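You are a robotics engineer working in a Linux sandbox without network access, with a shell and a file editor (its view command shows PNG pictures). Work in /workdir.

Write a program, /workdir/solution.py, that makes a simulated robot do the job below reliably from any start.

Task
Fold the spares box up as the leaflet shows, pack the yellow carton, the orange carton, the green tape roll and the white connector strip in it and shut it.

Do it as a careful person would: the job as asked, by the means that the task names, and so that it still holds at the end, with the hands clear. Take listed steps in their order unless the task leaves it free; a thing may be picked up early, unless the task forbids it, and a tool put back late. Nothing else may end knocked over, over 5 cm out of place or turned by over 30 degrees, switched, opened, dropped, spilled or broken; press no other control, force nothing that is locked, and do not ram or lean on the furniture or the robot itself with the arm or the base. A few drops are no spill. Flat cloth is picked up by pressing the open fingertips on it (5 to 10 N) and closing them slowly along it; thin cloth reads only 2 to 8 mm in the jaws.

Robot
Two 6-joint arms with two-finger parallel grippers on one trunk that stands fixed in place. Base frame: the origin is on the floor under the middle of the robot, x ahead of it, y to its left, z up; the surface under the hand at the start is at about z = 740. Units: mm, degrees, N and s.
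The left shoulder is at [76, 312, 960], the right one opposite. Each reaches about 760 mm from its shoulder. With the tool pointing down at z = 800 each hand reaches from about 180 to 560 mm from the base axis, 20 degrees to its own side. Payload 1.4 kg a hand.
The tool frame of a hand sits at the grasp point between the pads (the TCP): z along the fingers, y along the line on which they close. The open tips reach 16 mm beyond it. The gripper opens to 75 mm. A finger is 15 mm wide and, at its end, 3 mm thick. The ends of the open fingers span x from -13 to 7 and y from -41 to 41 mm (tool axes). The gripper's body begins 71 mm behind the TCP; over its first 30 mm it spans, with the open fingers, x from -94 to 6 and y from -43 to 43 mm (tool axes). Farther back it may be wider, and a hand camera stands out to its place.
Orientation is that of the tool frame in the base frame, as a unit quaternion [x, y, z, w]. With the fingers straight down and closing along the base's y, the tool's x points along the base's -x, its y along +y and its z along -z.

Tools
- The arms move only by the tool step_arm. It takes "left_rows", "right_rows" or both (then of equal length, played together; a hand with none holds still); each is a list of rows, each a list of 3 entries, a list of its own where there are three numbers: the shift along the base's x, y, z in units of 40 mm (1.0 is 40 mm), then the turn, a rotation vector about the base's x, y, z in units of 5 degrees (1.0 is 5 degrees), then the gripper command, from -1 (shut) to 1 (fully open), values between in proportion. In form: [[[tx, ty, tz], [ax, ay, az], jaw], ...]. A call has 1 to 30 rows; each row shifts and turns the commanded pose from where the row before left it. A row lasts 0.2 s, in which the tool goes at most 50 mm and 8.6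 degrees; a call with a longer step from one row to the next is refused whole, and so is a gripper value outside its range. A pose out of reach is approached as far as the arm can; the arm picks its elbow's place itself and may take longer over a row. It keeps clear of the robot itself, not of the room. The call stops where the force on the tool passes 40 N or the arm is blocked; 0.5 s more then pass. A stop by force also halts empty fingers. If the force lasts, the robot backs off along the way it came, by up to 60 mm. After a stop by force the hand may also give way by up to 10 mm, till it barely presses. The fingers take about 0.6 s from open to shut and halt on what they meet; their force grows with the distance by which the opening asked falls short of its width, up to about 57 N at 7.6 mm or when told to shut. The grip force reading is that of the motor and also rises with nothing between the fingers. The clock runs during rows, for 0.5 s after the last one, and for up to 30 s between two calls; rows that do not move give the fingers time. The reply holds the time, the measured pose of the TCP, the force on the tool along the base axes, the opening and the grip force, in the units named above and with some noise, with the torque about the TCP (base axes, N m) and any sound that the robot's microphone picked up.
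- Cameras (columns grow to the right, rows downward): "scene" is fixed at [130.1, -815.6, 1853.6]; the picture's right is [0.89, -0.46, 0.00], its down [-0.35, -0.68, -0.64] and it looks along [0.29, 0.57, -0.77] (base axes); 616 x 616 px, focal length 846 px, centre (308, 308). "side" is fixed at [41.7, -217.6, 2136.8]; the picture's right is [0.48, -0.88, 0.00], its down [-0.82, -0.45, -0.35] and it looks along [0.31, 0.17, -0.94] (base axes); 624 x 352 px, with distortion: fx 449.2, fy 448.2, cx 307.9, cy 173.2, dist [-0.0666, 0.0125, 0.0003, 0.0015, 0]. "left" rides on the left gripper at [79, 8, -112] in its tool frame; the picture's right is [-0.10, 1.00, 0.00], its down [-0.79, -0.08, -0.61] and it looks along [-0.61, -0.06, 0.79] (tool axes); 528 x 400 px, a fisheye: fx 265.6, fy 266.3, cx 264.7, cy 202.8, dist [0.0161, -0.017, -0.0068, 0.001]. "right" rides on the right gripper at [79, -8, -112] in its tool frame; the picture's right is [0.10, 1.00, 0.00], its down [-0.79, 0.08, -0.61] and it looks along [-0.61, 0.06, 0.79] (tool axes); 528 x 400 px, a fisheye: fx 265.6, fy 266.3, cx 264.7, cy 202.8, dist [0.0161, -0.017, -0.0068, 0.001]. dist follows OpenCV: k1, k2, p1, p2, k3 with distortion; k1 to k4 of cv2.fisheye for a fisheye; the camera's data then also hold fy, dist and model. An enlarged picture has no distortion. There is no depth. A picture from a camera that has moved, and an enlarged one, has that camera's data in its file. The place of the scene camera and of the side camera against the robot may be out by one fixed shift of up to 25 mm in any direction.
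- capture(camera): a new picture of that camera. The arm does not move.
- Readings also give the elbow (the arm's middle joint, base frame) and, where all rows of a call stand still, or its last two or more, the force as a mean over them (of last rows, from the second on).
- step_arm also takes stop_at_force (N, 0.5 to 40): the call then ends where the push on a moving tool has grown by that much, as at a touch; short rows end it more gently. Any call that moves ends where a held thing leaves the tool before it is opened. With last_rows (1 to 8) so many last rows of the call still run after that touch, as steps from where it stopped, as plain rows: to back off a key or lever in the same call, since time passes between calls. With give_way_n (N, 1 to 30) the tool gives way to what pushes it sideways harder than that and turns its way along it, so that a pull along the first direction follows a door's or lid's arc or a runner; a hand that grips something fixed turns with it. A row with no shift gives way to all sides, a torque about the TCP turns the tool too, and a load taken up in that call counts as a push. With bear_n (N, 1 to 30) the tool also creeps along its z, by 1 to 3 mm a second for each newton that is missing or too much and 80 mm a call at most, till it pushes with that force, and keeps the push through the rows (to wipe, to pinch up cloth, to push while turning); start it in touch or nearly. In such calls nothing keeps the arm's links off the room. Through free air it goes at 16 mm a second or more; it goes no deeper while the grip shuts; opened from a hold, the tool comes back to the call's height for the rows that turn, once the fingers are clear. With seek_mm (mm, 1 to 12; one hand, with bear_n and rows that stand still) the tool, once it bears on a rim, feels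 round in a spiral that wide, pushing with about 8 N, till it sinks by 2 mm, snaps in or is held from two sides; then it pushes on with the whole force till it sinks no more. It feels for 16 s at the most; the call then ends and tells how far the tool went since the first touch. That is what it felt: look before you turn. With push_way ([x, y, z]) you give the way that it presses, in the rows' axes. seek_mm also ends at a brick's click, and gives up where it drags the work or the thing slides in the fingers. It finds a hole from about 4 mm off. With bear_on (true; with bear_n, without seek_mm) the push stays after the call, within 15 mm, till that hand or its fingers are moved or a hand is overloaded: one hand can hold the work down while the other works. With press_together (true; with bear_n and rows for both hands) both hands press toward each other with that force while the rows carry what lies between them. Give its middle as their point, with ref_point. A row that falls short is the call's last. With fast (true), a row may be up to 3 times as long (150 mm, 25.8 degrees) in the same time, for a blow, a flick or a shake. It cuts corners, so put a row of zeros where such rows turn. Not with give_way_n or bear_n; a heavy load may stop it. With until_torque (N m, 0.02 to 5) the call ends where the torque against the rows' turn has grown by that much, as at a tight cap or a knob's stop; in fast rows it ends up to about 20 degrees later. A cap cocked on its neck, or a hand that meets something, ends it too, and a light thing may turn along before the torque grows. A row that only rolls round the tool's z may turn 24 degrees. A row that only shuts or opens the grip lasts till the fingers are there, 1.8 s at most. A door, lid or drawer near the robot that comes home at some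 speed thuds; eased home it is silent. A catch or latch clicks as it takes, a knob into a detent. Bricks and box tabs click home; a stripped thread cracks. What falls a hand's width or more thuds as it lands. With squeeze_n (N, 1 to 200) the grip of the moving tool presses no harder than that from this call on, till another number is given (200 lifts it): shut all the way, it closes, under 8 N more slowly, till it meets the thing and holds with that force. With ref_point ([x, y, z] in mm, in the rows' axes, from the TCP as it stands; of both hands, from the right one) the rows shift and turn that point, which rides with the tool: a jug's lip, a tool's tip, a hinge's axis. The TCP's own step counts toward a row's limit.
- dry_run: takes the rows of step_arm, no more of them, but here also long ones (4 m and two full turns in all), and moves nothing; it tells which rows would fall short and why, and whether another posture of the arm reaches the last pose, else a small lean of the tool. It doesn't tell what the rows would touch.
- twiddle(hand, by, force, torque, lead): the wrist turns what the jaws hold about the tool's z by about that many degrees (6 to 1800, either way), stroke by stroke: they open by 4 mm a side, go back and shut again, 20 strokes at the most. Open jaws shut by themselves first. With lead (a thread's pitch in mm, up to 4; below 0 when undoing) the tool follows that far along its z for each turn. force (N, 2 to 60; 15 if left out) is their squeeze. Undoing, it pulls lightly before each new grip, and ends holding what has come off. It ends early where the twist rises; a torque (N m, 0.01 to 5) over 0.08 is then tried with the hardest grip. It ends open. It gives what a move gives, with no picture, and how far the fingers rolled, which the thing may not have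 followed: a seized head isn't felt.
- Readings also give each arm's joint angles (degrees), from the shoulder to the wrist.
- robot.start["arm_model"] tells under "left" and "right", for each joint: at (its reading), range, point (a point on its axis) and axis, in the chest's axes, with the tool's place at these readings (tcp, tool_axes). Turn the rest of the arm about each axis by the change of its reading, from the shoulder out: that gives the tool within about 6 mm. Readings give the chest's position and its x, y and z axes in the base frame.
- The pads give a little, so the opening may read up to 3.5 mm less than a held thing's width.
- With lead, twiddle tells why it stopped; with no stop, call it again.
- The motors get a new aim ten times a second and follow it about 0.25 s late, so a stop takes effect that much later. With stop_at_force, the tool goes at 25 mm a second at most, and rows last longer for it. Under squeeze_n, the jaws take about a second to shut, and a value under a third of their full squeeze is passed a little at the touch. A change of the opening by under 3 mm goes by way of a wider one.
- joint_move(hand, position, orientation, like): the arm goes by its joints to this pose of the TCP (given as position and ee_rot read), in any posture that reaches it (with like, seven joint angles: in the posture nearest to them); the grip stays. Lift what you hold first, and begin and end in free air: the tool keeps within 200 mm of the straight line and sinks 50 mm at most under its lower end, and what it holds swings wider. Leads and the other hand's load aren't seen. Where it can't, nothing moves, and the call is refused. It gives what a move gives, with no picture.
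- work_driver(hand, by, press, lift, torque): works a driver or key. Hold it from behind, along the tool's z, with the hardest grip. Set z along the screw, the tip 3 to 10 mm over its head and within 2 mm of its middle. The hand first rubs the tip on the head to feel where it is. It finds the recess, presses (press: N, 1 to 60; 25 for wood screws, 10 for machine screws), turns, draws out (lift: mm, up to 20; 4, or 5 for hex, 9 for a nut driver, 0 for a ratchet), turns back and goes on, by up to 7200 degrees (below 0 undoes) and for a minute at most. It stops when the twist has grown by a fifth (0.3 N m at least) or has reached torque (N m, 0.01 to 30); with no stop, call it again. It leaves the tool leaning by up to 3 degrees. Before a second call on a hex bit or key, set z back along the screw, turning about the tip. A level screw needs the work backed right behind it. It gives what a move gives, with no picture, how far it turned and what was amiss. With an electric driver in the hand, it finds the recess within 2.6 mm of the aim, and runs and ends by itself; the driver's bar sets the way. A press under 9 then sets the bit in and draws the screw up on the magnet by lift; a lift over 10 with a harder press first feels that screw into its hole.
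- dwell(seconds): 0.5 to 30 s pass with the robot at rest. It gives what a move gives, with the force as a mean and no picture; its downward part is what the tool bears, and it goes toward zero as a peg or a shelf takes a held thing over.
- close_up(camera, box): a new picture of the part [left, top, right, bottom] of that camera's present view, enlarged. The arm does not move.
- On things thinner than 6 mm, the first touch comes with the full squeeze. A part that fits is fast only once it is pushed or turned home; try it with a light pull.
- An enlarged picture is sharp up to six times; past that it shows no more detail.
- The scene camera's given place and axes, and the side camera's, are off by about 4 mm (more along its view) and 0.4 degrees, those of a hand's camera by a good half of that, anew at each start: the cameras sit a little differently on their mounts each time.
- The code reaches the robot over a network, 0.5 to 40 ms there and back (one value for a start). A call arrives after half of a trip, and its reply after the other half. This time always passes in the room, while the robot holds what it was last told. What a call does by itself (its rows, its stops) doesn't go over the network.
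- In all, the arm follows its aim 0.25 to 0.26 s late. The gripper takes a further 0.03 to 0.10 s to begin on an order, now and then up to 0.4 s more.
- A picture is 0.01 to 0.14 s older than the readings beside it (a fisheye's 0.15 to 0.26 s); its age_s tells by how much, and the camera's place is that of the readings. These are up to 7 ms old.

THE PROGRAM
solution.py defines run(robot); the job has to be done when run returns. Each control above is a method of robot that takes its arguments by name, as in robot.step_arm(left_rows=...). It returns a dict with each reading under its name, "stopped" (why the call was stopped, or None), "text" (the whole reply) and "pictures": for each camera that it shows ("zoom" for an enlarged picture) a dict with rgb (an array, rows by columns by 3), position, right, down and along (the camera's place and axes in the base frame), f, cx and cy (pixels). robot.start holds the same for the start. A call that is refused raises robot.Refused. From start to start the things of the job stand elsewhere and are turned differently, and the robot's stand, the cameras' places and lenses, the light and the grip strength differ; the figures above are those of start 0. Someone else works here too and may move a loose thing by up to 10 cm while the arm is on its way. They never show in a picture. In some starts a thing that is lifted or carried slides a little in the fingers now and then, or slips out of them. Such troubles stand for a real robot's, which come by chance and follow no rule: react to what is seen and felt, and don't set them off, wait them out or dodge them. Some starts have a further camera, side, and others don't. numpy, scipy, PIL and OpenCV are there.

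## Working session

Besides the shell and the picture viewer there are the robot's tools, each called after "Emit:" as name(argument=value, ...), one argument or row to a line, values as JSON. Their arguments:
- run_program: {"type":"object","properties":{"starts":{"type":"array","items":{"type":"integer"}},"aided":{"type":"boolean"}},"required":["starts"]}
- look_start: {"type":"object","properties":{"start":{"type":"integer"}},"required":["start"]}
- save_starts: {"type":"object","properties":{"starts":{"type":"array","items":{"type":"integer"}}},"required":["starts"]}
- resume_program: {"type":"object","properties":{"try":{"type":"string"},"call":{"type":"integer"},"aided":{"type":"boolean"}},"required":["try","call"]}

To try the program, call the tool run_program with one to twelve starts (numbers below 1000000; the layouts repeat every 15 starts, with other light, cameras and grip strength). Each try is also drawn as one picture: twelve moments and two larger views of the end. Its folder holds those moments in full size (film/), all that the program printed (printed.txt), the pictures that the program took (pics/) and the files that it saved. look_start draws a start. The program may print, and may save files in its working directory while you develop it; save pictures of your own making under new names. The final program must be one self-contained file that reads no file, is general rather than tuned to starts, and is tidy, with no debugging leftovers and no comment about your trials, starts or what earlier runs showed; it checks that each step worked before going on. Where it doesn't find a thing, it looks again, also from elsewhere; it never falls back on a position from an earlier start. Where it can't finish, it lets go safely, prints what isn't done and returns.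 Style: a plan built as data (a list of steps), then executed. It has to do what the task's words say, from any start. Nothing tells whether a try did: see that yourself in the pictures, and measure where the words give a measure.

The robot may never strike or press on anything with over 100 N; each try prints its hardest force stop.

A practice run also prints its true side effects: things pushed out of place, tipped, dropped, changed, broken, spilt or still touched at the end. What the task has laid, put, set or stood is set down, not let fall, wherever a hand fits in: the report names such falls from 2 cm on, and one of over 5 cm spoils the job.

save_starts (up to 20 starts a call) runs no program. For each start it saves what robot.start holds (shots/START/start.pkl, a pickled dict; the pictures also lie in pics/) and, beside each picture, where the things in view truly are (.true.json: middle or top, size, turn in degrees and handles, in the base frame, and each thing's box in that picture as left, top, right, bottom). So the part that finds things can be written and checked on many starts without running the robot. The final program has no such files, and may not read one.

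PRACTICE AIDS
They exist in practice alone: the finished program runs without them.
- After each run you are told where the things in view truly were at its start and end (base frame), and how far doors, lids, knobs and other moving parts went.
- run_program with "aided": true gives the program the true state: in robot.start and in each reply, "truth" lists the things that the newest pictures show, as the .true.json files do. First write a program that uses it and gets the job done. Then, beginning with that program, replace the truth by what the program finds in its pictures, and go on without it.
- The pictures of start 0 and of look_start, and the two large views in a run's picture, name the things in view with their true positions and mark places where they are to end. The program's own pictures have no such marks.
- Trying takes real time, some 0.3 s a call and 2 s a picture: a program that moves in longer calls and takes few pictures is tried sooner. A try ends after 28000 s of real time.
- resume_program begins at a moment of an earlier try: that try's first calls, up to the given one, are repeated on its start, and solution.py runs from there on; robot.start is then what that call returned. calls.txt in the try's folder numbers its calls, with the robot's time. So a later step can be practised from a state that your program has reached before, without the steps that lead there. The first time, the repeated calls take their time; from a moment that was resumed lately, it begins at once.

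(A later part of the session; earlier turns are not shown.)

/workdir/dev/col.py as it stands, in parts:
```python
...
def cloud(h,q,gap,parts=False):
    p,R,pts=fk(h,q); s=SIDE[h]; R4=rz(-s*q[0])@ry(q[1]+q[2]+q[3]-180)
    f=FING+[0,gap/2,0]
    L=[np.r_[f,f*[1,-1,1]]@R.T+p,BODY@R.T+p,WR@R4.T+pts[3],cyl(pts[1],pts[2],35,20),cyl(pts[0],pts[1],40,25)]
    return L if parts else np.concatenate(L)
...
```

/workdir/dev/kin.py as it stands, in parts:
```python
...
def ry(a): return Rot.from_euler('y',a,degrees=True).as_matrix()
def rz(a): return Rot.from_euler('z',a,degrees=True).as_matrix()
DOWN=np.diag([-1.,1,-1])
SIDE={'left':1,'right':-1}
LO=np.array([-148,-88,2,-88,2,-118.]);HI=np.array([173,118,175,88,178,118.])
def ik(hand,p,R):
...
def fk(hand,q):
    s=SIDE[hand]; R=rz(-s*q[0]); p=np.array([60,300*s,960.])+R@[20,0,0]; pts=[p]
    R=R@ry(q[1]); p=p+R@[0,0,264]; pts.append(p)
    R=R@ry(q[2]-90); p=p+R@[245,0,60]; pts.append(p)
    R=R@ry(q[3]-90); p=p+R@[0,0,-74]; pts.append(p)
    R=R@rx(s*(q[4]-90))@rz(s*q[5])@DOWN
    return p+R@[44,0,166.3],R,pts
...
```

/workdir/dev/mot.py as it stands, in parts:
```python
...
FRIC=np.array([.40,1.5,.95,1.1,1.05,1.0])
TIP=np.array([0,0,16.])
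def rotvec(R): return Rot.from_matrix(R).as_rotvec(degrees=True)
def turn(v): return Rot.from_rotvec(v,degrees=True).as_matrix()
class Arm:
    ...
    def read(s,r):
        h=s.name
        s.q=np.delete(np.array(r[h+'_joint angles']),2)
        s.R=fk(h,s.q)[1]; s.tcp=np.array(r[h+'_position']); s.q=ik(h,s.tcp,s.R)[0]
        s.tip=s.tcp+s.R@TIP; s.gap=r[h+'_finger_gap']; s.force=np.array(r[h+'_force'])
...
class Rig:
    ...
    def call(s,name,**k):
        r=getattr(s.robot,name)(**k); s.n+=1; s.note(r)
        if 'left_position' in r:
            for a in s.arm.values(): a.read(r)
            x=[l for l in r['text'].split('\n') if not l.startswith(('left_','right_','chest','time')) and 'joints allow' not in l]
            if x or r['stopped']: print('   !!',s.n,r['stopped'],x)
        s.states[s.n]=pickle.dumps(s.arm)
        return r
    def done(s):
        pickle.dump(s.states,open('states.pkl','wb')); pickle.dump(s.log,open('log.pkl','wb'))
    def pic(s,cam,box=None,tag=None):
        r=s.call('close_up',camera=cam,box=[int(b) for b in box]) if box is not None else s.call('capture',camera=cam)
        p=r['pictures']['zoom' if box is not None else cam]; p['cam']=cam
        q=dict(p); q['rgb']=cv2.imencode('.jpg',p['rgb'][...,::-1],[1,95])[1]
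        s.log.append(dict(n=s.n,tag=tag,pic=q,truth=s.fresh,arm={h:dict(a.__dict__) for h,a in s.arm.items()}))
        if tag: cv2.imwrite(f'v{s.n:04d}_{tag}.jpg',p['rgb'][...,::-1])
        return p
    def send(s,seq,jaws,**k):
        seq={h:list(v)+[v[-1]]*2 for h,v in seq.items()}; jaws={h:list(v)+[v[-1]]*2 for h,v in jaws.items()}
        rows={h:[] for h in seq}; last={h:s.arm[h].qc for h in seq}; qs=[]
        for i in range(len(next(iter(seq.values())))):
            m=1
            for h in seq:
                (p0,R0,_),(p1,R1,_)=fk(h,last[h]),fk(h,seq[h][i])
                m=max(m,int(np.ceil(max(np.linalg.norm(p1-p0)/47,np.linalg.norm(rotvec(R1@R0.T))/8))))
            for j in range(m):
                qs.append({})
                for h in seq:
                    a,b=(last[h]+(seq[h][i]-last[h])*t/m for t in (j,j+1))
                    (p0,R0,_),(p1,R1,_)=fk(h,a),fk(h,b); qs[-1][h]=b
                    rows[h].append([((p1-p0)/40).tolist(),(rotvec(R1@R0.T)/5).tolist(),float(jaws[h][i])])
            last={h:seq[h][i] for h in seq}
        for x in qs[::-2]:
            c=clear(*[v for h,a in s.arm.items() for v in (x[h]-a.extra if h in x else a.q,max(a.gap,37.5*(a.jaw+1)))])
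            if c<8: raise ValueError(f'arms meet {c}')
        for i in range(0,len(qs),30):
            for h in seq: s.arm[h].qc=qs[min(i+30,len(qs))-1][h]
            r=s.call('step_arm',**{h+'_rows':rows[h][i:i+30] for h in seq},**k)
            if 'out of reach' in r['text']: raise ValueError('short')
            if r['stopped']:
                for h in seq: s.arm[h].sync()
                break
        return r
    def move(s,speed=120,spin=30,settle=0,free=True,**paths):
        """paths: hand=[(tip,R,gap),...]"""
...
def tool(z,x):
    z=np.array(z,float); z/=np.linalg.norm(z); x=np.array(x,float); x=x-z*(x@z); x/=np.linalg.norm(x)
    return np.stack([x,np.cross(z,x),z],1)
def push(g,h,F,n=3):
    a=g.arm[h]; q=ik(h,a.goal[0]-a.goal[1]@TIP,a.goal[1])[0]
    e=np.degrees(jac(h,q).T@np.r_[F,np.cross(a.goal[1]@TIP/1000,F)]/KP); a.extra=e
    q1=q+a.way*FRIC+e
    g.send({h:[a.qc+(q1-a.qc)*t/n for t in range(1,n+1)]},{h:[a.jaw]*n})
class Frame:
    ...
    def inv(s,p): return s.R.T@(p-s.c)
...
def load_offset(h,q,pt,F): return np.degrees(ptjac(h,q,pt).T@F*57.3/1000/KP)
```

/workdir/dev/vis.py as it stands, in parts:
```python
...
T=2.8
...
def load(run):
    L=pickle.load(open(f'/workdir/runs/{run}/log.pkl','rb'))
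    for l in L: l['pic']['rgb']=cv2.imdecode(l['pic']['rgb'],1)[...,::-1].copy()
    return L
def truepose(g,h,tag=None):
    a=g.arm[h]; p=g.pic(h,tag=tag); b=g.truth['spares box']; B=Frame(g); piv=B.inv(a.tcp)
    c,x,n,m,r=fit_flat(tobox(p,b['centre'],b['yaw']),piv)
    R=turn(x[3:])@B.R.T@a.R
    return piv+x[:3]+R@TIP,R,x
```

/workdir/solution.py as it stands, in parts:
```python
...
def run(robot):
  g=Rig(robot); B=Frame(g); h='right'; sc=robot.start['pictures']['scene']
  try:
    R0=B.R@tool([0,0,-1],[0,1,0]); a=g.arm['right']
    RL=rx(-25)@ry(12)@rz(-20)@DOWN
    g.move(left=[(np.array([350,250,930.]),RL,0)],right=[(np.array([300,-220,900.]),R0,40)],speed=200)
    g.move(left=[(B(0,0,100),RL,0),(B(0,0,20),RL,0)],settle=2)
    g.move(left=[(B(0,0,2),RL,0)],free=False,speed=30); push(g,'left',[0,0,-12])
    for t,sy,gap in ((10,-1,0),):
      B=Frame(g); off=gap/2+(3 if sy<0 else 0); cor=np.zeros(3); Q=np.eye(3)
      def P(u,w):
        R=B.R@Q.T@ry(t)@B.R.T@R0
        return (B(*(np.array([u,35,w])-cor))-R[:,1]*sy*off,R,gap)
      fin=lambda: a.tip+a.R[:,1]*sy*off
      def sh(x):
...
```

View /workdir/dev/a.png

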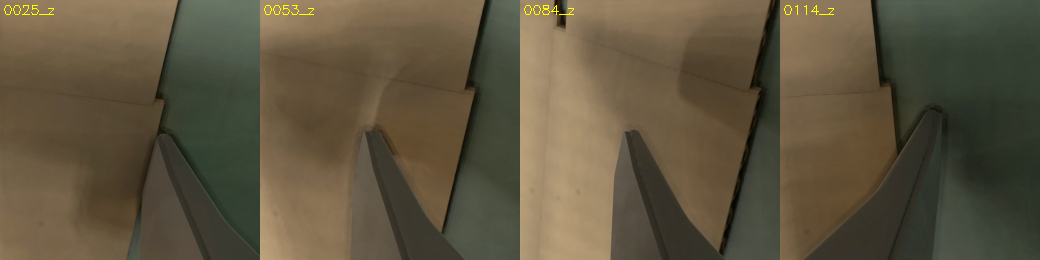

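```bash
cd /workdir; cat > dev/mock.py <<'E'
import sys,os,json,glob,runpy; sys.path.insert(0,'/workdir/dev')
import mot,vis
from mot import *
class Mock:
    def __init__(s,st,res=None):
        s.start=pickle.load(open(f'/workdir/shots/{st}/start.pkl','rb')); T={}
        for f in glob.glob(f'/workdir/shots/{st}/pics/*.true.json'):
            for t in json.load(open(f))['things']: T[t['name']]=t
        s.q={h:Arm(h,s.start).q for h in SIDE}; s.qc=dict(s.q); s.gap={h:75 for h in SIDE}
        if res:
            A=pickle.loads(pickle.load(open(f'/workdir/runs/{res[0]}/states.pkl','rb'))[res[1]])
            s.q={h:A[h].q for h in SIDE}; s.qc={h:A[h].qc for h in SIDE}
            for l in pickle.load(open(f'/workdir/runs/{res[0]}/log.pkl','rb')):
                if l['n']<=res[1]: T.update({t['name']:t for t in l['truth'].values()})
        s.start['truth']=list(T.values())
    def step_arm(s,**k):
        r=dict(stopped=None,text='time',truth=s.start['truth'])
        for h in SIDE:
            for t,a,j in k.get(h+'_rows',[]):
                p,R,_=fk(h,s.qc[h]); q,room=ik(h,p+np.array(t)*40,turn(np.array(a)*5)@R); s.qc[h]=q; s.gap[h]=(j+1)*37.5
                if room<0 or (q<LO).any() or (q>HI).any(): print('CMD OUT',h,q,room)
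                s.q[h]=np.clip(s.q[h],q-FRIC,q+FRIC)
            r.update({h+'_joint angles':np.insert(s.q[h],2,0),h+'_position':fk(h,s.q[h])[0],h+'_finger_gap':s.gap[h],h+'_force':[0,0,0]})
        return r
    def dwell(s,**k): return s.step_arm()
    def capture(s,camera): return s.start
    def close_up(s,camera,box): return dict(s.start,pictures={'zoom':s.start['pictures'][camera]})
import re
m=re.search(r"Rig\(robot,\('(\w+)',(\d+)\)",open('/workdir/solution.py').read()); res=(m[1],int(m[2])) if m else None
vis.fit_flat=lambda p,*a,**k:(p,np.zeros(6),0,0,0)
os.makedirs('/tmp/mock',exist_ok=True); os.chdir('/tmp/mock')
runpy.run_path('/workdir/solution.py')['run'](Mock(int(sys.argv[1]) if not res else int(res[0].split('start')[1]),res)); print('MOCK OK')
E
cat >> dev/mot.py <<'E'
def reach(h,tip,R,m=4):
    q,room=ik(h,tip-R@TIP,R); return q if room>m and (q>LO+m).all() and (q<HI-m).all() else None
def best_hold(h,tip,others,maxtilt=35):
    o='left' if h=='right' else 'right'; tree=cKDTree(np.concatenate([cloud(o,ik(o,p-R@TIP,R)[0],g) for p,R,g in others])); best=(-1e9,)
    for ax in range(-40,41,10):
        for ay in range(-40,41,10):
            for r in range(-150,151,30):
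                R=turn([ax,ay,0])@rz(r)@DOWN; q=reach(h,tip,R,8)
                if np.hypot(ax,ay)>maxtilt or q is None or reach(h,tip+[0,0,70],R) is None: continue
                c=tree.query(cloud(h,q,0)[::2],distance_upper_bound=70)[0].min(); best=max(best,(min(c,60)-.5*np.hypot(ax,ay)-.03*abs(q[5]),c,ax,ay,r))
    print('hold',best); return turn([*best[2:4],0])@rz(best[4])@DOWN
E
sed -i "s/    RL=rx(-25).*/    RL=best_hold('left',B(0,0,3),[(B(u,35,w),B.R@ry(10)@B.R.T@R0,0) for u,w in((135,0),(100,40),(60,30))])/; s/B(0,0,100)/B(0,0,70)/" solution.py; python3 dev/mock.py 13 | grep -E 'hold|OK|CMD'
```

```text
hold (np.float64(17.293437542930317), np.float64(33.31048541920278), -30, 10, -30)Traceback (most recent call last):
  File "/workdir/dev/mock.py", line 32, in <module>
    runpy.run_path('/workdir/solution.py')['run'](Mock(int(sys.argv[1]) if not res else int(res[0].split('start')[1]),res)); print('MOCK OK')
    ~~~~~~~~~~~~~~~~~~~~~~~~~~~~~~~~~~~~~~~~~~~~~^^^^^^^^^^^^^^^^^^^^^^^^^^^^^^^^^^^^^^^^^^^^^^^^^^^^^^^^^^^^^^^^^^^^^^^^^^
  File "/workdir/solution.py", line 33, in run
    g.move(right=[(p0+B.R@[48*np.cos(np.radians(th))-48,0,48*np.sin(np.radians(th))],R1)],free=False,speed=20); sh(th)
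    ~~~~~~^^^^^^^^^^^^^^^^^^^^^^^^^^^^^^^^^^^^^^^^^^^^^^^^^^^^^^^^^^^^^^^^^^^^^^^^^^^^^^^^^^^^^^^^^^^^^^^^^^^^
  File "/workdir/dev/mot.py", line 86, in move
    if room<1 or (q<LO+1.5).any() or (q>HI-1.5).any(): raise ValueError(f'reach {h} {p1} {q} {room}')
                                                       ^^^^^^^^^^^^^^^^^^^^^^^^^^^^^^^^^^^^^^^^^^^^^^
ValueError: reach right [ 276.   -58.  1004.3] [42.5 18.8 73.4 87.  89.  41.4] 68.2616369245095
```

```bash
cd /workdir; sed -i "s/def capture(s,camera): return s.start/def capture(s,camera): return dict(s.step_arm(),pictures=s.start['pictures'])/; s/return dict(s.start,pictures/return dict(s.step_arm(),pictures/" dev/mock.py; python3 dev/mock.py 13 | grep -E 'OK|CMD'
```

```text
MOCK OK
```

Emit:
run_program(
  starts=[13],
  aided=true,
)

```text
start 13: the program ran to its end; ended at 40 s after 37 calls; force stops 0; side effects: sb box is still touched; picture: runs/016_start13/film.png
truly, at the start (base frame, mm): spares box middle [417.0, -60.0, 741.0], turned -160.0 degrees; yellow carton middle [424.0, 275.0, 749.0], turned 62.0 degrees; spares box inside top [417.0, -62.0, 743.0], turned -160.0 degrees; orange carton middle [338.0, 176.0, 749.0], turned 48.0 degrees; green tape roll middle [539.0, 280.0, 749.0], turned -80.0 degrees; white connector strip middle [645.0, 115.0, 748.0], turned 134.0 degrees; rusty burr middle [355.0, 525.0, 755.0], turned -90.0 degrees; brass thumb nut middle [355.0, 615.0, 747.0], turned -90.0 degrees; ring burr middle [355.0, 690.0, 752.0], turned -90.0 degrees; spares box right side middle [313.0, -98.0, 741.0], turned to 0.0 degrees (shut 90.0, open 0.0); spares box right front ear middle [276.0, 3.0, 741.0], turned to -0.0 degrees (shut 90.0, open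 0.0); new burr middle [400.0, 455.0, 755.0], turned -90.0 degrees; coffee grinder middle [495.0, 615.0, 808.0], turned -90.0 degrees; spares box front wall middle [380.0, 39.0, 741.0], turned to -0.0 degrees (shut 90.0, open 0.0); spares box right back ear middle [349.0, -197.0, 741.0], turned to 0.0 degrees (shut 90.0, open 0.0); spares box wall top middle [371.0, 65.0, 741.0], turned to -0.0 degrees (shut 90.0, open 0.0)
truly, at the end (base frame, mm): spares box middle [416.0, -60.0, 741.0], turned -160.0 degrees; yellow carton middle [424.0, 275.0, 749.0], turned 62.0 degrees; spares box inside top [417.0, -62.0, 743.0], turned -160.0 degrees; orange carton middle [338.0, 176.0, 749.0], turned 48.0 degrees; green tape roll middle [539.0, 280.0, 749.0], turned -80.0 degrees; white connector strip middle [645.0, 115.0, 748.0], turned 134.0 degrees; spares box right side middle [313.0, -98.0, 742.0], turned to 1.0 degrees (shut 90.0, open 0.0); spares box front wall middle [380.0, 39.0, 741.0], turned to 0.0 degrees (shut 90.0, open 0.0); spares box left side middle [520.0, -22.0, 741.0], turned to 0.0 degrees (shut 90.0, open 0.0); spares box right back ear middle [349.0, -197.0, 742.0], turned to 0.0 degrees (shut 90.0, open 0.0); spares box wall top middle [371.0, 65.0, 742.0], turned to -0.0 degrees (shut 90.0, open 0.0); spares box back wall middle [453.0, -160.0, 741.0], turned to 0.0 degrees (shut 90.0, open 0.0); spares box left front ear middle [483.0, 79.0, 742.0], turned to 0.0 degrees (shut 90.0, open 0.0); spares box inner wall middle [361.0, 90.0, 742.0], turned to -0.0 degrees (shut 90.0, open 0.0); spares box right front ear middle [276.0, 3.0, 742.0], turned to 0.0 degrees (shut 90.0, open 0.0); spares box left back ear middle [556.0, -121.0, 741.0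], turned to 0.0 degrees (shut 90.0, open 0.0)
truly, parts that move: spares box right side turns from 90 (shut) to 0 (open) degrees: 0 at the start, 0 to 2.2 on the way, 1 at the end; spares box right front ear turns from 90 (shut) to 0 (open) degrees: -0 at the start, -0 to -0 on the way, 0 at the end; spares box front wall turns from 90 (shut) to 0 (open) degrees: -0 at the start, -0 to -0 on the way, 0 at the end; spares box right back ear turns from 90 (shut) to 0 (open) degrees: 0 at the start, 0 to 0 on the way, 0 at the end; spares box wall top turns from 90 (shut) to 0 (open) degrees: -0 at the start, -0 to -0 on the way, -0 at the end; spares box right lid wing turns from 90 (shut) to 0 (open) degrees: 0 at the start, 0 to 0 on the way, 0 at the end; spares box back wall turns from 90 (shut) to 0 (open) degrees: -0 at the start, -0 to -0 on the way, 0 at the end; spares box lid turns from 90 (shut) to 0 (open) degrees: 0 at the start, 0 to 0 on the way, 0 at the end
hold (np.float64(17.293437542930317), np.float64(33.31048541920278), -30, 10, -30)
17 t:140.3,-1.7=0 [140.9  35.3  -3.2] [-0.7  2.1  0.8 -2.3 -1.  -1.4] [416.0, -60.0, 741.0] -160.0
[-0.  -0.1 -0.3 -1.3  0.4 -0.2]
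19 1:140.9,-1.5=0 [140.   35.3  -1.8] [-0.1 -0.6 -0.8 -2.5  1.2 -0.3] [416.0, -60.0, 741.0] -160.0
21 2:133.8,-0.3=0 [132.9  33.9  -0.6] [-0.2 -0.8 -0.9 -2.4  1.  -0.6] [416.0, -60.0, 741.0] -160.0
23 4:133.3,-0.3=0 [132.1  33.8  -0.4] [-0.3 -1.1 -1.6 -4.9  1.8 -1.1] [416.0, -60.0, 741.0] -160.0
25 5:133.6,2.0=2 [131.7  33.4   1.8] [-0.3 -2.5 -2.4 -3.4  1.5 -1.1] [417.0, -60.0, 741.0] -160.0
27 10:104.7,19.3=1 [103.9  24.5  19.3] [-0.3 -1.4 -0.8 -0.7  0.5 -1.1] [417.0, -60.0, 741.0] -160.0
29 20:98.2,27.1=1 [97.1 25.1 27.2] [-0.3 -1.5 -1.4  1.4  0.6 -0.8] [417.0, -60.0, 741.0] -160.0
31 30:94.0,35.5=1 [93.1 24.8 35.6] [-0.4 -1.4 -1.4  1.4  0.5 -1. ] [417.0, -60.0, 741.0] -160.0
33 45:86.2,44.9=1 [85.3 24.3 45.1] [-0.6 -1.6 -1.3  1.6 -0.6 -1.1] [417.0, -60.0, 741.0] -160.0
35 60:76.6,51.5=1 [76.  26.9 51.2] [-0.3  1.  -1.2  1.3 -0.6 -0.6] [416.0, -60.0, 741.0] -160.0
```

```bash
cd /workdir; cat > solution.py <<'E'
import sys
sys.path.insert(0,'/workdir/dev')
from vis import *
def run(robot):
  g=Rig(robot,('016_start13',15)); h='right'; sc=g.pic('scene'); B=Frame(g)
  try:
    R0=B.R@tool([0,0,-1],[0,1,0]); a=g.arm['right']; push(g,'left',[0,0,-18])
    for t,sy,gap,F in ((7,1,30,8),(5,-1,0,8),(10,1,20,5)):
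      B=Frame(g); off=gap/2+(3 if sy<0 else 0); cor=np.zeros(3); Q=np.eye(3)
      def P(u,w):
        R=B.R@Q.T@ry(t)@B.R.T@R0
        return (B(*(np.array([u,30,w])-cor))-R[:,1]*sy*off,R,gap)
      fin=lambda: a.tip+a.R[:,1]*sy*off
      def sh(x):
        tp,R,_=truepose(g,h); f=tp+R[:,1]*sy*off
        print(g.n,f"{x}:{f[0]:.1f},{f[2]:.1f}={g.fresh['right side']['now']:.0f}",rotvec(R@(B.R.T@R0).T),a.qc-a.q,g.fresh['spares box']['centre'],g.fresh['spares box']['yaw'])
      g.move(right=[P(139,40),P(139,15)],settle=1)
      tp,R,x=truepose(g,h); Q=turn(x[3:]); cor=tp+R[:,1]*sy*off-B.inv(fin())
      g.move(right=[P(138,8)],settle=1)
      tp,R,x=truepose(g,h); cor=tp+R[:,1]*sy*off-B.inv(fin())
      g.move(right=[P(135,-5)],free=False,speed=15)
      sh('t')
      q0=a.q.copy(); d=-B.R[:,0]; e=load_offset(h,q0,fin(),d*F+[0,0,-2])
      g.send({h:[q0+e*f for f in (.3,.6,1)]},{h:[a.jaw]*3}); sh('f')
      q1=a.q.copy(); e=load_offset(h,q0,fin(),d*F)
      a.goal=(a.tip.copy(),a.R.copy()); a.qd=a.q.copy(); a.extra=e+np.sign(e)*FRIC*[0,0,0,1,1,0]; p0,R1=a.goal; a.way[:]=0
      g.move(right=[(p0+B.R@[48*np.cos(np.radians(th))-48,0,48*np.sin(np.radians(th))],R1) for th in (10,20)],free=False,speed=30); sh('up')
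      g.pic('right',tag='r')
      if g.fresh['right side']['now']>5: break
      a.goal=(a.tip,a.R)
  finally: g.done()
E
sed -i 's/if c<8: raise/if c<4: raise/' dev/mot.py
```

```text
(no output)
```

Emit:
resume_program(
  try="016_start13",
  call=15,
  aided=true,
)

```text
start 13: the program ran to its end; ended at 57 s after 36 calls; force stops 0; side effects: sb box is still touched; sb box right side is still touched; picture: runs/017_start13/film.png
truly, at the start (base frame, mm): spares box middle [417.0, -60.0, 741.0], turned -160.0 degrees; yellow carton middle [424.0, 275.0, 749.0], turned 62.0 degrees; spares box inside top [417.0, -62.0, 743.0], turned -160.0 degrees; orange carton middle [338.0, 176.0, 749.0], turned 48.0 degrees; green tape roll middle [539.0, 280.0, 749.0], turned -80.0 degrees; white connector strip middle [645.0, 115.0, 748.0], turned 134.0 degrees; rusty burr middle [355.0, 525.0, 755.0], turned -90.0 degrees; brass thumb nut middle [355.0, 615.0, 747.0], turned -90.0 degrees; ring burr middle [355.0, 690.0, 752.0], turned -90.0 degrees; spares box right side middle [313.0, -98.0, 741.0], turned to 0.0 degrees (shut 90.0, open 0.0); spares box right front ear middle [276.0, 3.0, 741.0], turned to -0.0 degrees (shut 90.0, open 0.0); new burr middle [400.0, 455.0, 755.0], turned -90.0 degrees; coffee grinder middle [495.0, 615.0, 808.0], turned -90.0 degrees; spares box front wall middle [380.0, 39.0, 741.0], turned to -0.0 degrees (shut 90.0, open 0.0); spares box right back ear middle [349.0, -197.0, 741.0], turned to 0.0 degrees (shut 90.0, open 0.0); spares box wall top middle [371.0, 65.0, 741.0], turned to -0.0 degrees (shut 90.0, open 0.0)
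truly, at the end (base frame, mm): spares box middle [417.0, -60.0, 741.0], turned -160.0 degrees; yellow carton middle [424.0, 275.0, 749.0], turned 62.0 degrees; spares box inside top [418.0, -61.0, 743.0], turned -160.0 degrees; orange carton middle [338.0, 176.0, 749.0], turned 48.0 degrees; green tape roll middle [539.0, 280.0, 749.0], turned -80.0 degrees; white connector strip middle [645.0, 115.0, 748.0], turned 134.0 degrees; spares box right side middle [314.0, -98.0, 746.0], turned to 11.1 degrees (shut 90.0, open 0.0); spares box right back ear middle [350.0, -197.0, 746.0], turned to 0.0 degrees (shut 90.0, open 0.0); spares box front wall middle [381.0, 40.0, 741.0], turned to 0.0 degrees (shut 90.0, open 0.0); spares box left side middle [521.0, -21.0, 741.0], turned to 0.0 degrees (shut 90.0, open 0.0); spares box wall top middle [371.0, 65.0, 742.0], turned to -0.0 degrees (shut 90.0, open 0.0); spares box back wall middle [454.0, -159.0, 741.0], turned to 0.0 degrees (shut 90.0, open 0.0); spares box left front ear middle [484.0, 79.0, 742.0], turned to 0.0 degrees (shut 90.0, open 0.0); spares box right front ear middle [277.0, 3.0, 746.0], turned to 0.0 degrees (shut 90.0, open 0.0); spares box inner wall middle [362.0, 90.0, 742.0], turned to -0.0 degrees (shut 90.0, open 0.0); spares box left back ear middle [557.0, -120.0, 741.0], turned to 0.0 degrees (shut 90.0, open 0.0)
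truly, parts that move: spares box right side turns from 90 (shut) to 0 (open) degrees: 0 at the start, 0 to 11.1 on the way, 11.1 at the end; spares box right front ear turns from 90 (shut) to 0 (open) degrees: -0 at the start, -0 to -0 on the way, 0 at the end; spares box front wall turns from 90 (shut) to 0 (open) degrees: -0 at the start, -0 to -0 on the way, 0 at the end; spares box right back ear turns from 90 (shut) to 0 (open) degrees: 0 at the start, 0 to 0 on the way, 0 at the end; spares box wall top turns from 90 (shut) to 0 (open) degrees: -0 at the start, -0 to -0 on the way, -0 at the end; spares box right lid wing turns from 90 (shut) to 0 (open) degrees: 0 at the start, 0 to 0 on the way, 0 at the end; spares box back wall turns from 90 (shut) to 0 (open) degrees: -0 at the start, -0 to -0 on the way, 0 at the end; spares box lid turns from 90 (shut) to 0 (open) degrees: 0 at the start, 0 to 0 on the way, 0 at the end
29 t:139.1,-3.0=0 [0.1 6.6 0. ] [-0.5  1.9 -1.3 -1.7  0.7 -1.2] [416.0, -60.0, 741.0] -160.0
31 f:134.0,-2.5=0 [-0.   7.6  0. ] [-0.4 -0.7 -2.1 -9.8  2.2 -1.9] [417.0, -60.0, 741.0] -160.0
33 up:58.2,43.1=0 [-2.5 22.7  0.8] [-0.6 -0.8 -0.5 -0.9  0.8 -1. ] [417.0, -60.0, 741.0] -160.0
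46 t:136.8,-2.7=0 [-0.   4.9 -0.4] [-0.6  2.  -1.3 -1.6 -0.7 -0.9] [417.0, -60.0, 741.0] -160.0
48 f:133.6,-2.0=0 [-0.2  5.6 -0.4] [-0.4 -0.7 -2.1 -9.9  2.2 -2.1] [417.0, -60.0, 741.0] -160.0
50 up:134.9,11.0=11 [ 0.1  5.5 -0.4] [-0.8 -3.3 -4.3 -8.9  4.  -3.1] [417.0, -60.0, 741.0] -160.0
```

```bash
cd /workdir; cat > solution.py <<'E'
import sys
sys.path.insert(0,'/workdir/dev')
from vis import *
def run(robot):
  g=Rig(robot,('017_start13',50)); h='right'; sc=g.pic('scene'); B=Frame(g)
  try:
    a=g.arm['right']; R1=a.goal[1]; e=a.extra.copy(); cs=lambda th,r=48:B.R@[r*np.cos(np.radians(th)),0,r*np.sin(np.radians(th))]
    H=a.goal[0]-cs(20)
    def sh(x): print(g.n,x,g.fresh['right side']['now'],B.R.T@(a.tip-H),a.qc-a.q,g.fresh['spares box']['centre'],g.fresh['spares box']['yaw'])
    for th,k in ((30,.85),(40,.7),(50,.5),(60,.35),(70,.25),(80,.2),(90,.2)):
        a.extra=e*k; g.move(right=[(H+cs(th,48-max(0,th-40)*.2),R1)],free=False,speed=30); sh(th)
    g.pic('right',tag='r')
    g.move(right=[(H+B.R@[60,0,35],R1)],speed=60); sh('rel')
    for s in (1,5,20): g.call('dwell',seconds=s); sh('dw')
    g.pic('right',tag='r')
    for u in (-10,-25,-40):
        g.move(right=[(H+B.R@[u,0,33],R1)],speed=50); sh(u)
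        g.move(right=[(H+B.R@[60,0,33],R1)],speed=60); sh('rel')
  finally: g.done()
E
```

```text
(no output)
```

Emit:
resume_program(
  try="017_start13",
  call=50,
  aided=true,
)

```text
start 13: the program ran to its end; ended at 112 s after 20 calls; force stops 0; side effects: sb box is still touched; picture: runs/018_start13/film.png
truly, at the start (base frame, mm): spares box middle [417.0, -60.0, 741.0], turned -160.0 degrees; yellow carton middle [424.0, 275.0, 749.0], turned 62.0 degrees; spares box inside top [417.0, -62.0, 743.0], turned -160.0 degrees; orange carton middle [338.0, 176.0, 749.0], turned 48.0 degrees; green tape roll middle [539.0, 280.0, 749.0], turned -80.0 degrees; white connector strip middle [645.0, 115.0, 748.0], turned 134.0 degrees; rusty burr middle [355.0, 525.0, 755.0], turned -90.0 degrees; brass thumb nut middle [355.0, 615.0, 747.0], turned -90.0 degrees; ring burr middle [355.0, 690.0, 752.0], turned -90.0 degrees; spares box right side middle [313.0, -98.0, 741.0], turned to 0.0 degrees (shut 90.0, open 0.0); spares box right front ear middle [276.0, 3.0, 741.0], turned to -0.0 degrees (shut 90.0, open 0.0); new burr middle [400.0, 455.0, 755.0], turned -90.0 degrees; coffee grinder middle [495.0, 615.0, 808.0], turned -90.0 degrees; spares box front wall middle [380.0, 39.0, 741.0], turned to -0.0 degrees (shut 90.0, open 0.0); spares box right back ear middle [349.0, -197.0, 741.0], turned to 0.0 degrees (shut 90.0, open 0.0); spares box wall top middle [371.0, 65.0, 741.0], turned to -0.0 degrees (shut 90.0, open 0.0)
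truly, at the end (base frame, mm): spares box middle [417.0, -60.0, 741.0], turned -160.0 degrees; yellow carton middle [424.0, 275.0, 749.0], turned 62.0 degrees; spares box inside top [418.0, -61.0, 743.0], turned -160.0 degrees; orange carton middle [338.0, 176.0, 749.0], turned 48.0 degrees; green tape roll middle [539.0, 280.0, 749.0], turned -80.0 degrees; white connector strip middle [645.0, 115.0, 748.0], turned 134.0 degrees; spares box right side middle [313.0, -98.0, 741.0], turned to 0.0 degrees (shut 90.0, open 0.0); spares box front wall middle [380.0, 40.0, 741.0], turned to 0.0 degrees (shut 90.0, open 0.0); spares box right back ear middle [350.0, -197.0, 742.0], turned to 0.0 degrees (shut 90.0, open 0.0); spares box left side middle [521.0, -21.0, 742.0], turned to 0.0 degrees (shut 90.0, open 0.0); spares box wall top middle [371.0, 65.0, 742.0], turned to -0.0 degrees (shut 90.0, open 0.0); spares box back wall middle [454.0, -159.0, 741.0], turned to 0.0 degrees (shut 90.0, open 0.0); spares box left front ear middle [484.0, 79.0, 742.0], turned to 0.0 degrees (shut 90.0, open 0.0); spares box inner wall middle [362.0, 90.0, 742.0], turned to -0.0 degrees (shut 90.0, open 0.0); spares box right front ear middle [276.0, 3.0, 742.0], turned to 0.0 degrees (shut 90.0, open 0.0); spares box left back ear middle [557.0, -120.0, 742.0], turned to 0.0 degrees (shut 90.0, open 0.0)
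truly, parts that move: spares box right side turns from 90 (shut) to 0 (open) degrees: 0 at the start, 0 to 11.1 on the way, 0 at the end; spares box right front ear turns from 90 (shut) to 0 (open) degrees: -0 at the start, -0 to -0 on the way, 0 at the end; spares box front wall turns from 90 (shut) to 0 (open) degrees: -0 at the start, -0 to -0 on the way, 0 at the end; spares box right back ear turns from 90 (shut) to 0 (open) degrees: 0 at the start, 0 to 0 on the way, 0 at the end; spares box wall top turns from 90 (shut) to 0 (open) degrees: -0 at the start, -0 to -0 on the way, -0 at the end; spares box left side turns from 90 (shut) to 0 (open) degrees: 0 at the start, 0 to 0 on the way, 0 at the end; spares box back wall turns from 90 (shut) to 0 (open) degrees: 0 at the start, 0 to 0 on the way, 0 at the end; spares box left front ear turns from 90 (shut) to 0 (open) degrees: 0 at the start, 0 to 0 on the way, 0 at the end
52 30 0.0 [-19.2 -12.9  48.2] [-0.5 -1.  -0.6 -0.6  0.7 -1. ] [417.0, -60.0, 741.0] -160.0
53 40 0.0 [-15.9 -10.2  48.7] [-0.6 -1.2 -1.3  1.5  0.1 -1. ] [417.0, -60.0, 741.0] -160.0
54 50 0.0 [-6.7 -5.5 43.4] [-0.4  1.2 -1.4  1.6 -0.9 -0.7] [417.0, -60.0, 741.0] -160.0
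55 60 0.0 [-2.4 -3.5 42.3] [-0.3  1.1 -1.3  1.4 -0.7 -0.7] [417.0, -60.0, 741.0] -160.0
56 70 0.0 [-2.4 -2.3 41. ] [-0.3  1.1 -1.3  1.4 -0.7 -0.6] [417.0, -60.0, 741.0] -160.0
57 80 0.0 [-6.3 -2.  39.9] [-0.4  0.9 -1.   1.2 -0.8 -0.8] [417.0, -60.0, 741.0] -160.0
58 90 0.0 [-12.   -2.   39.3] [-0.4  1.2 -1.2  1.  -0.7 -0.7] [417.0, -60.0, 741.0] -160.0
60 rel 0.0 [59.7  0.7 34.8] [ 0.4 -1.5  0.9 -0.9  0.8  0.7] [417.0, -60.0, 741.0] -160.0
61 dw 0.0 [59.8  0.6 34.8] [ 0.4 -1.6  1.  -1.   0.8  0.8] [417.0, -60.0, 741.0] -160.0
62 dw 0.0 [60.2  0.5 34.8] [ 0.4 -1.5  0.9 -1.   0.8  0.7] [417.0, -60.0, 741.0] -160.0
63 dw 0.0 [61.5  0.5 34.6] [ 0.2 -1.3  0.4 -0.7  0.7  0.7] [417.0, -60.0, 741.0] -160.0
65 -10 0.0 [-6.5 -0.2 30.9] [-0.6  1.7 -1.9  1.8 -1.  -0.9] [417.0, -60.0, 741.0] -160.0
66 rel 0.0 [61.   2.2 32.8] [ 0.5 -1.4  0.7 -1.1  0.7  1.1] [417.0, -60.0, 741.0] -160.0
67 -25 0.0 [-21.4   0.5  31.1] [-0.4  1.4 -1.4  1.  -0.9 -0.8] [417.0, -60.0, 741.0] -160.0
68 rel 0.0 [59.9  2.7 34.6] [ 0.6 -1.3  1.  -1.6  0.6  1.1] [417.0, -60.0, 741.0] -160.0
69 -40 0.0 [-36.6  -0.5  31.5] [-0.6  1.6 -1.6  1.3 -1.  -1.2] [417.0, -60.0, 741.0] -160.0
70 rel 0.0 [61.8  1.1 32.7] [ 0.2 -1.3  0.4 -0.8  0.5  0.5] [417.0, -60.0, 741.0] -160.0
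```

```bash
cd /workdir; ls; ls dev runs start0 start0/pics; cat solution.py
```

```text
dev
pics
runs
shots
solution.py
start0
dev:
D.pkl
__pycache__
a.png
col.py
g.py
id.py
id2.py
kin.py
kin0.py
mock.py
mot.py
ov.png
ov.py
p
rect.py
sheet.py
t.py
t2.py
vis.py

runs:
002_start0
003_start7
004_start13
005_start12
005_start13
005_start3
006_start3
007_start13
008_start9
009_start13
010_start13
011_start13
012_start13
013_start13
013_start3
014_start13
015_start13
016_start13
017_start13
018_start13

start0:
pics

start0/pics:
000_left.json
000_left.png
000_right.json
000_right.png
000_scene.json
000_scene.png
000_side.json
000_side.png
import sys
sys.path.insert(0,'/workdir/dev')
from vis import *
def run(robot):
  g=Rig(robot,('017_start13',50)); h='right'; sc=g.pic('scene'); B=Frame(g)
  try:
    a=g.arm['right']; R1=a.goal[1]; e=a.extra.copy(); cs=lambda th,r=48:B.R@[r*np.cos(np.radians(th)),0,r*np.sin(np.radians(th))]
    H=a.goal[0]-cs(20)
    def sh(x): print(g.n,x,g.fresh['right side']['now'],B.R.T@(a.tip-H),a.qc-a.q,g.fresh['spares box']['centre'],g.fresh['spares box']['yaw'])
    for th,k in ((30,.85),(40,.7),(50,.5),(60,.35),(70,.25),(80,.2),(90,.2)):
        a.extra=e*k; g.move(right=[(H+cs(th,48-max(0,th-40)*.2),R1)],free=False,speed=30); sh(th)
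    g.pic('right',tag='r')
    g.move(right=[(H+B.R@[60,0,35],R1)],speed=60); sh('rel')
    for s in (1,5,20): g.call('dwell',seconds=s); sh('dw')
    g.pic('right',tag='r')
    for u in (-10,-25,-40):
        g.move(right=[(H+B.R@[u,0,33],R1)],speed=50); sh(u)
        g.move(right=[(H+B.R@[60,0,33],R1)],speed=60); sh('rel')
  finally: g.done()
```

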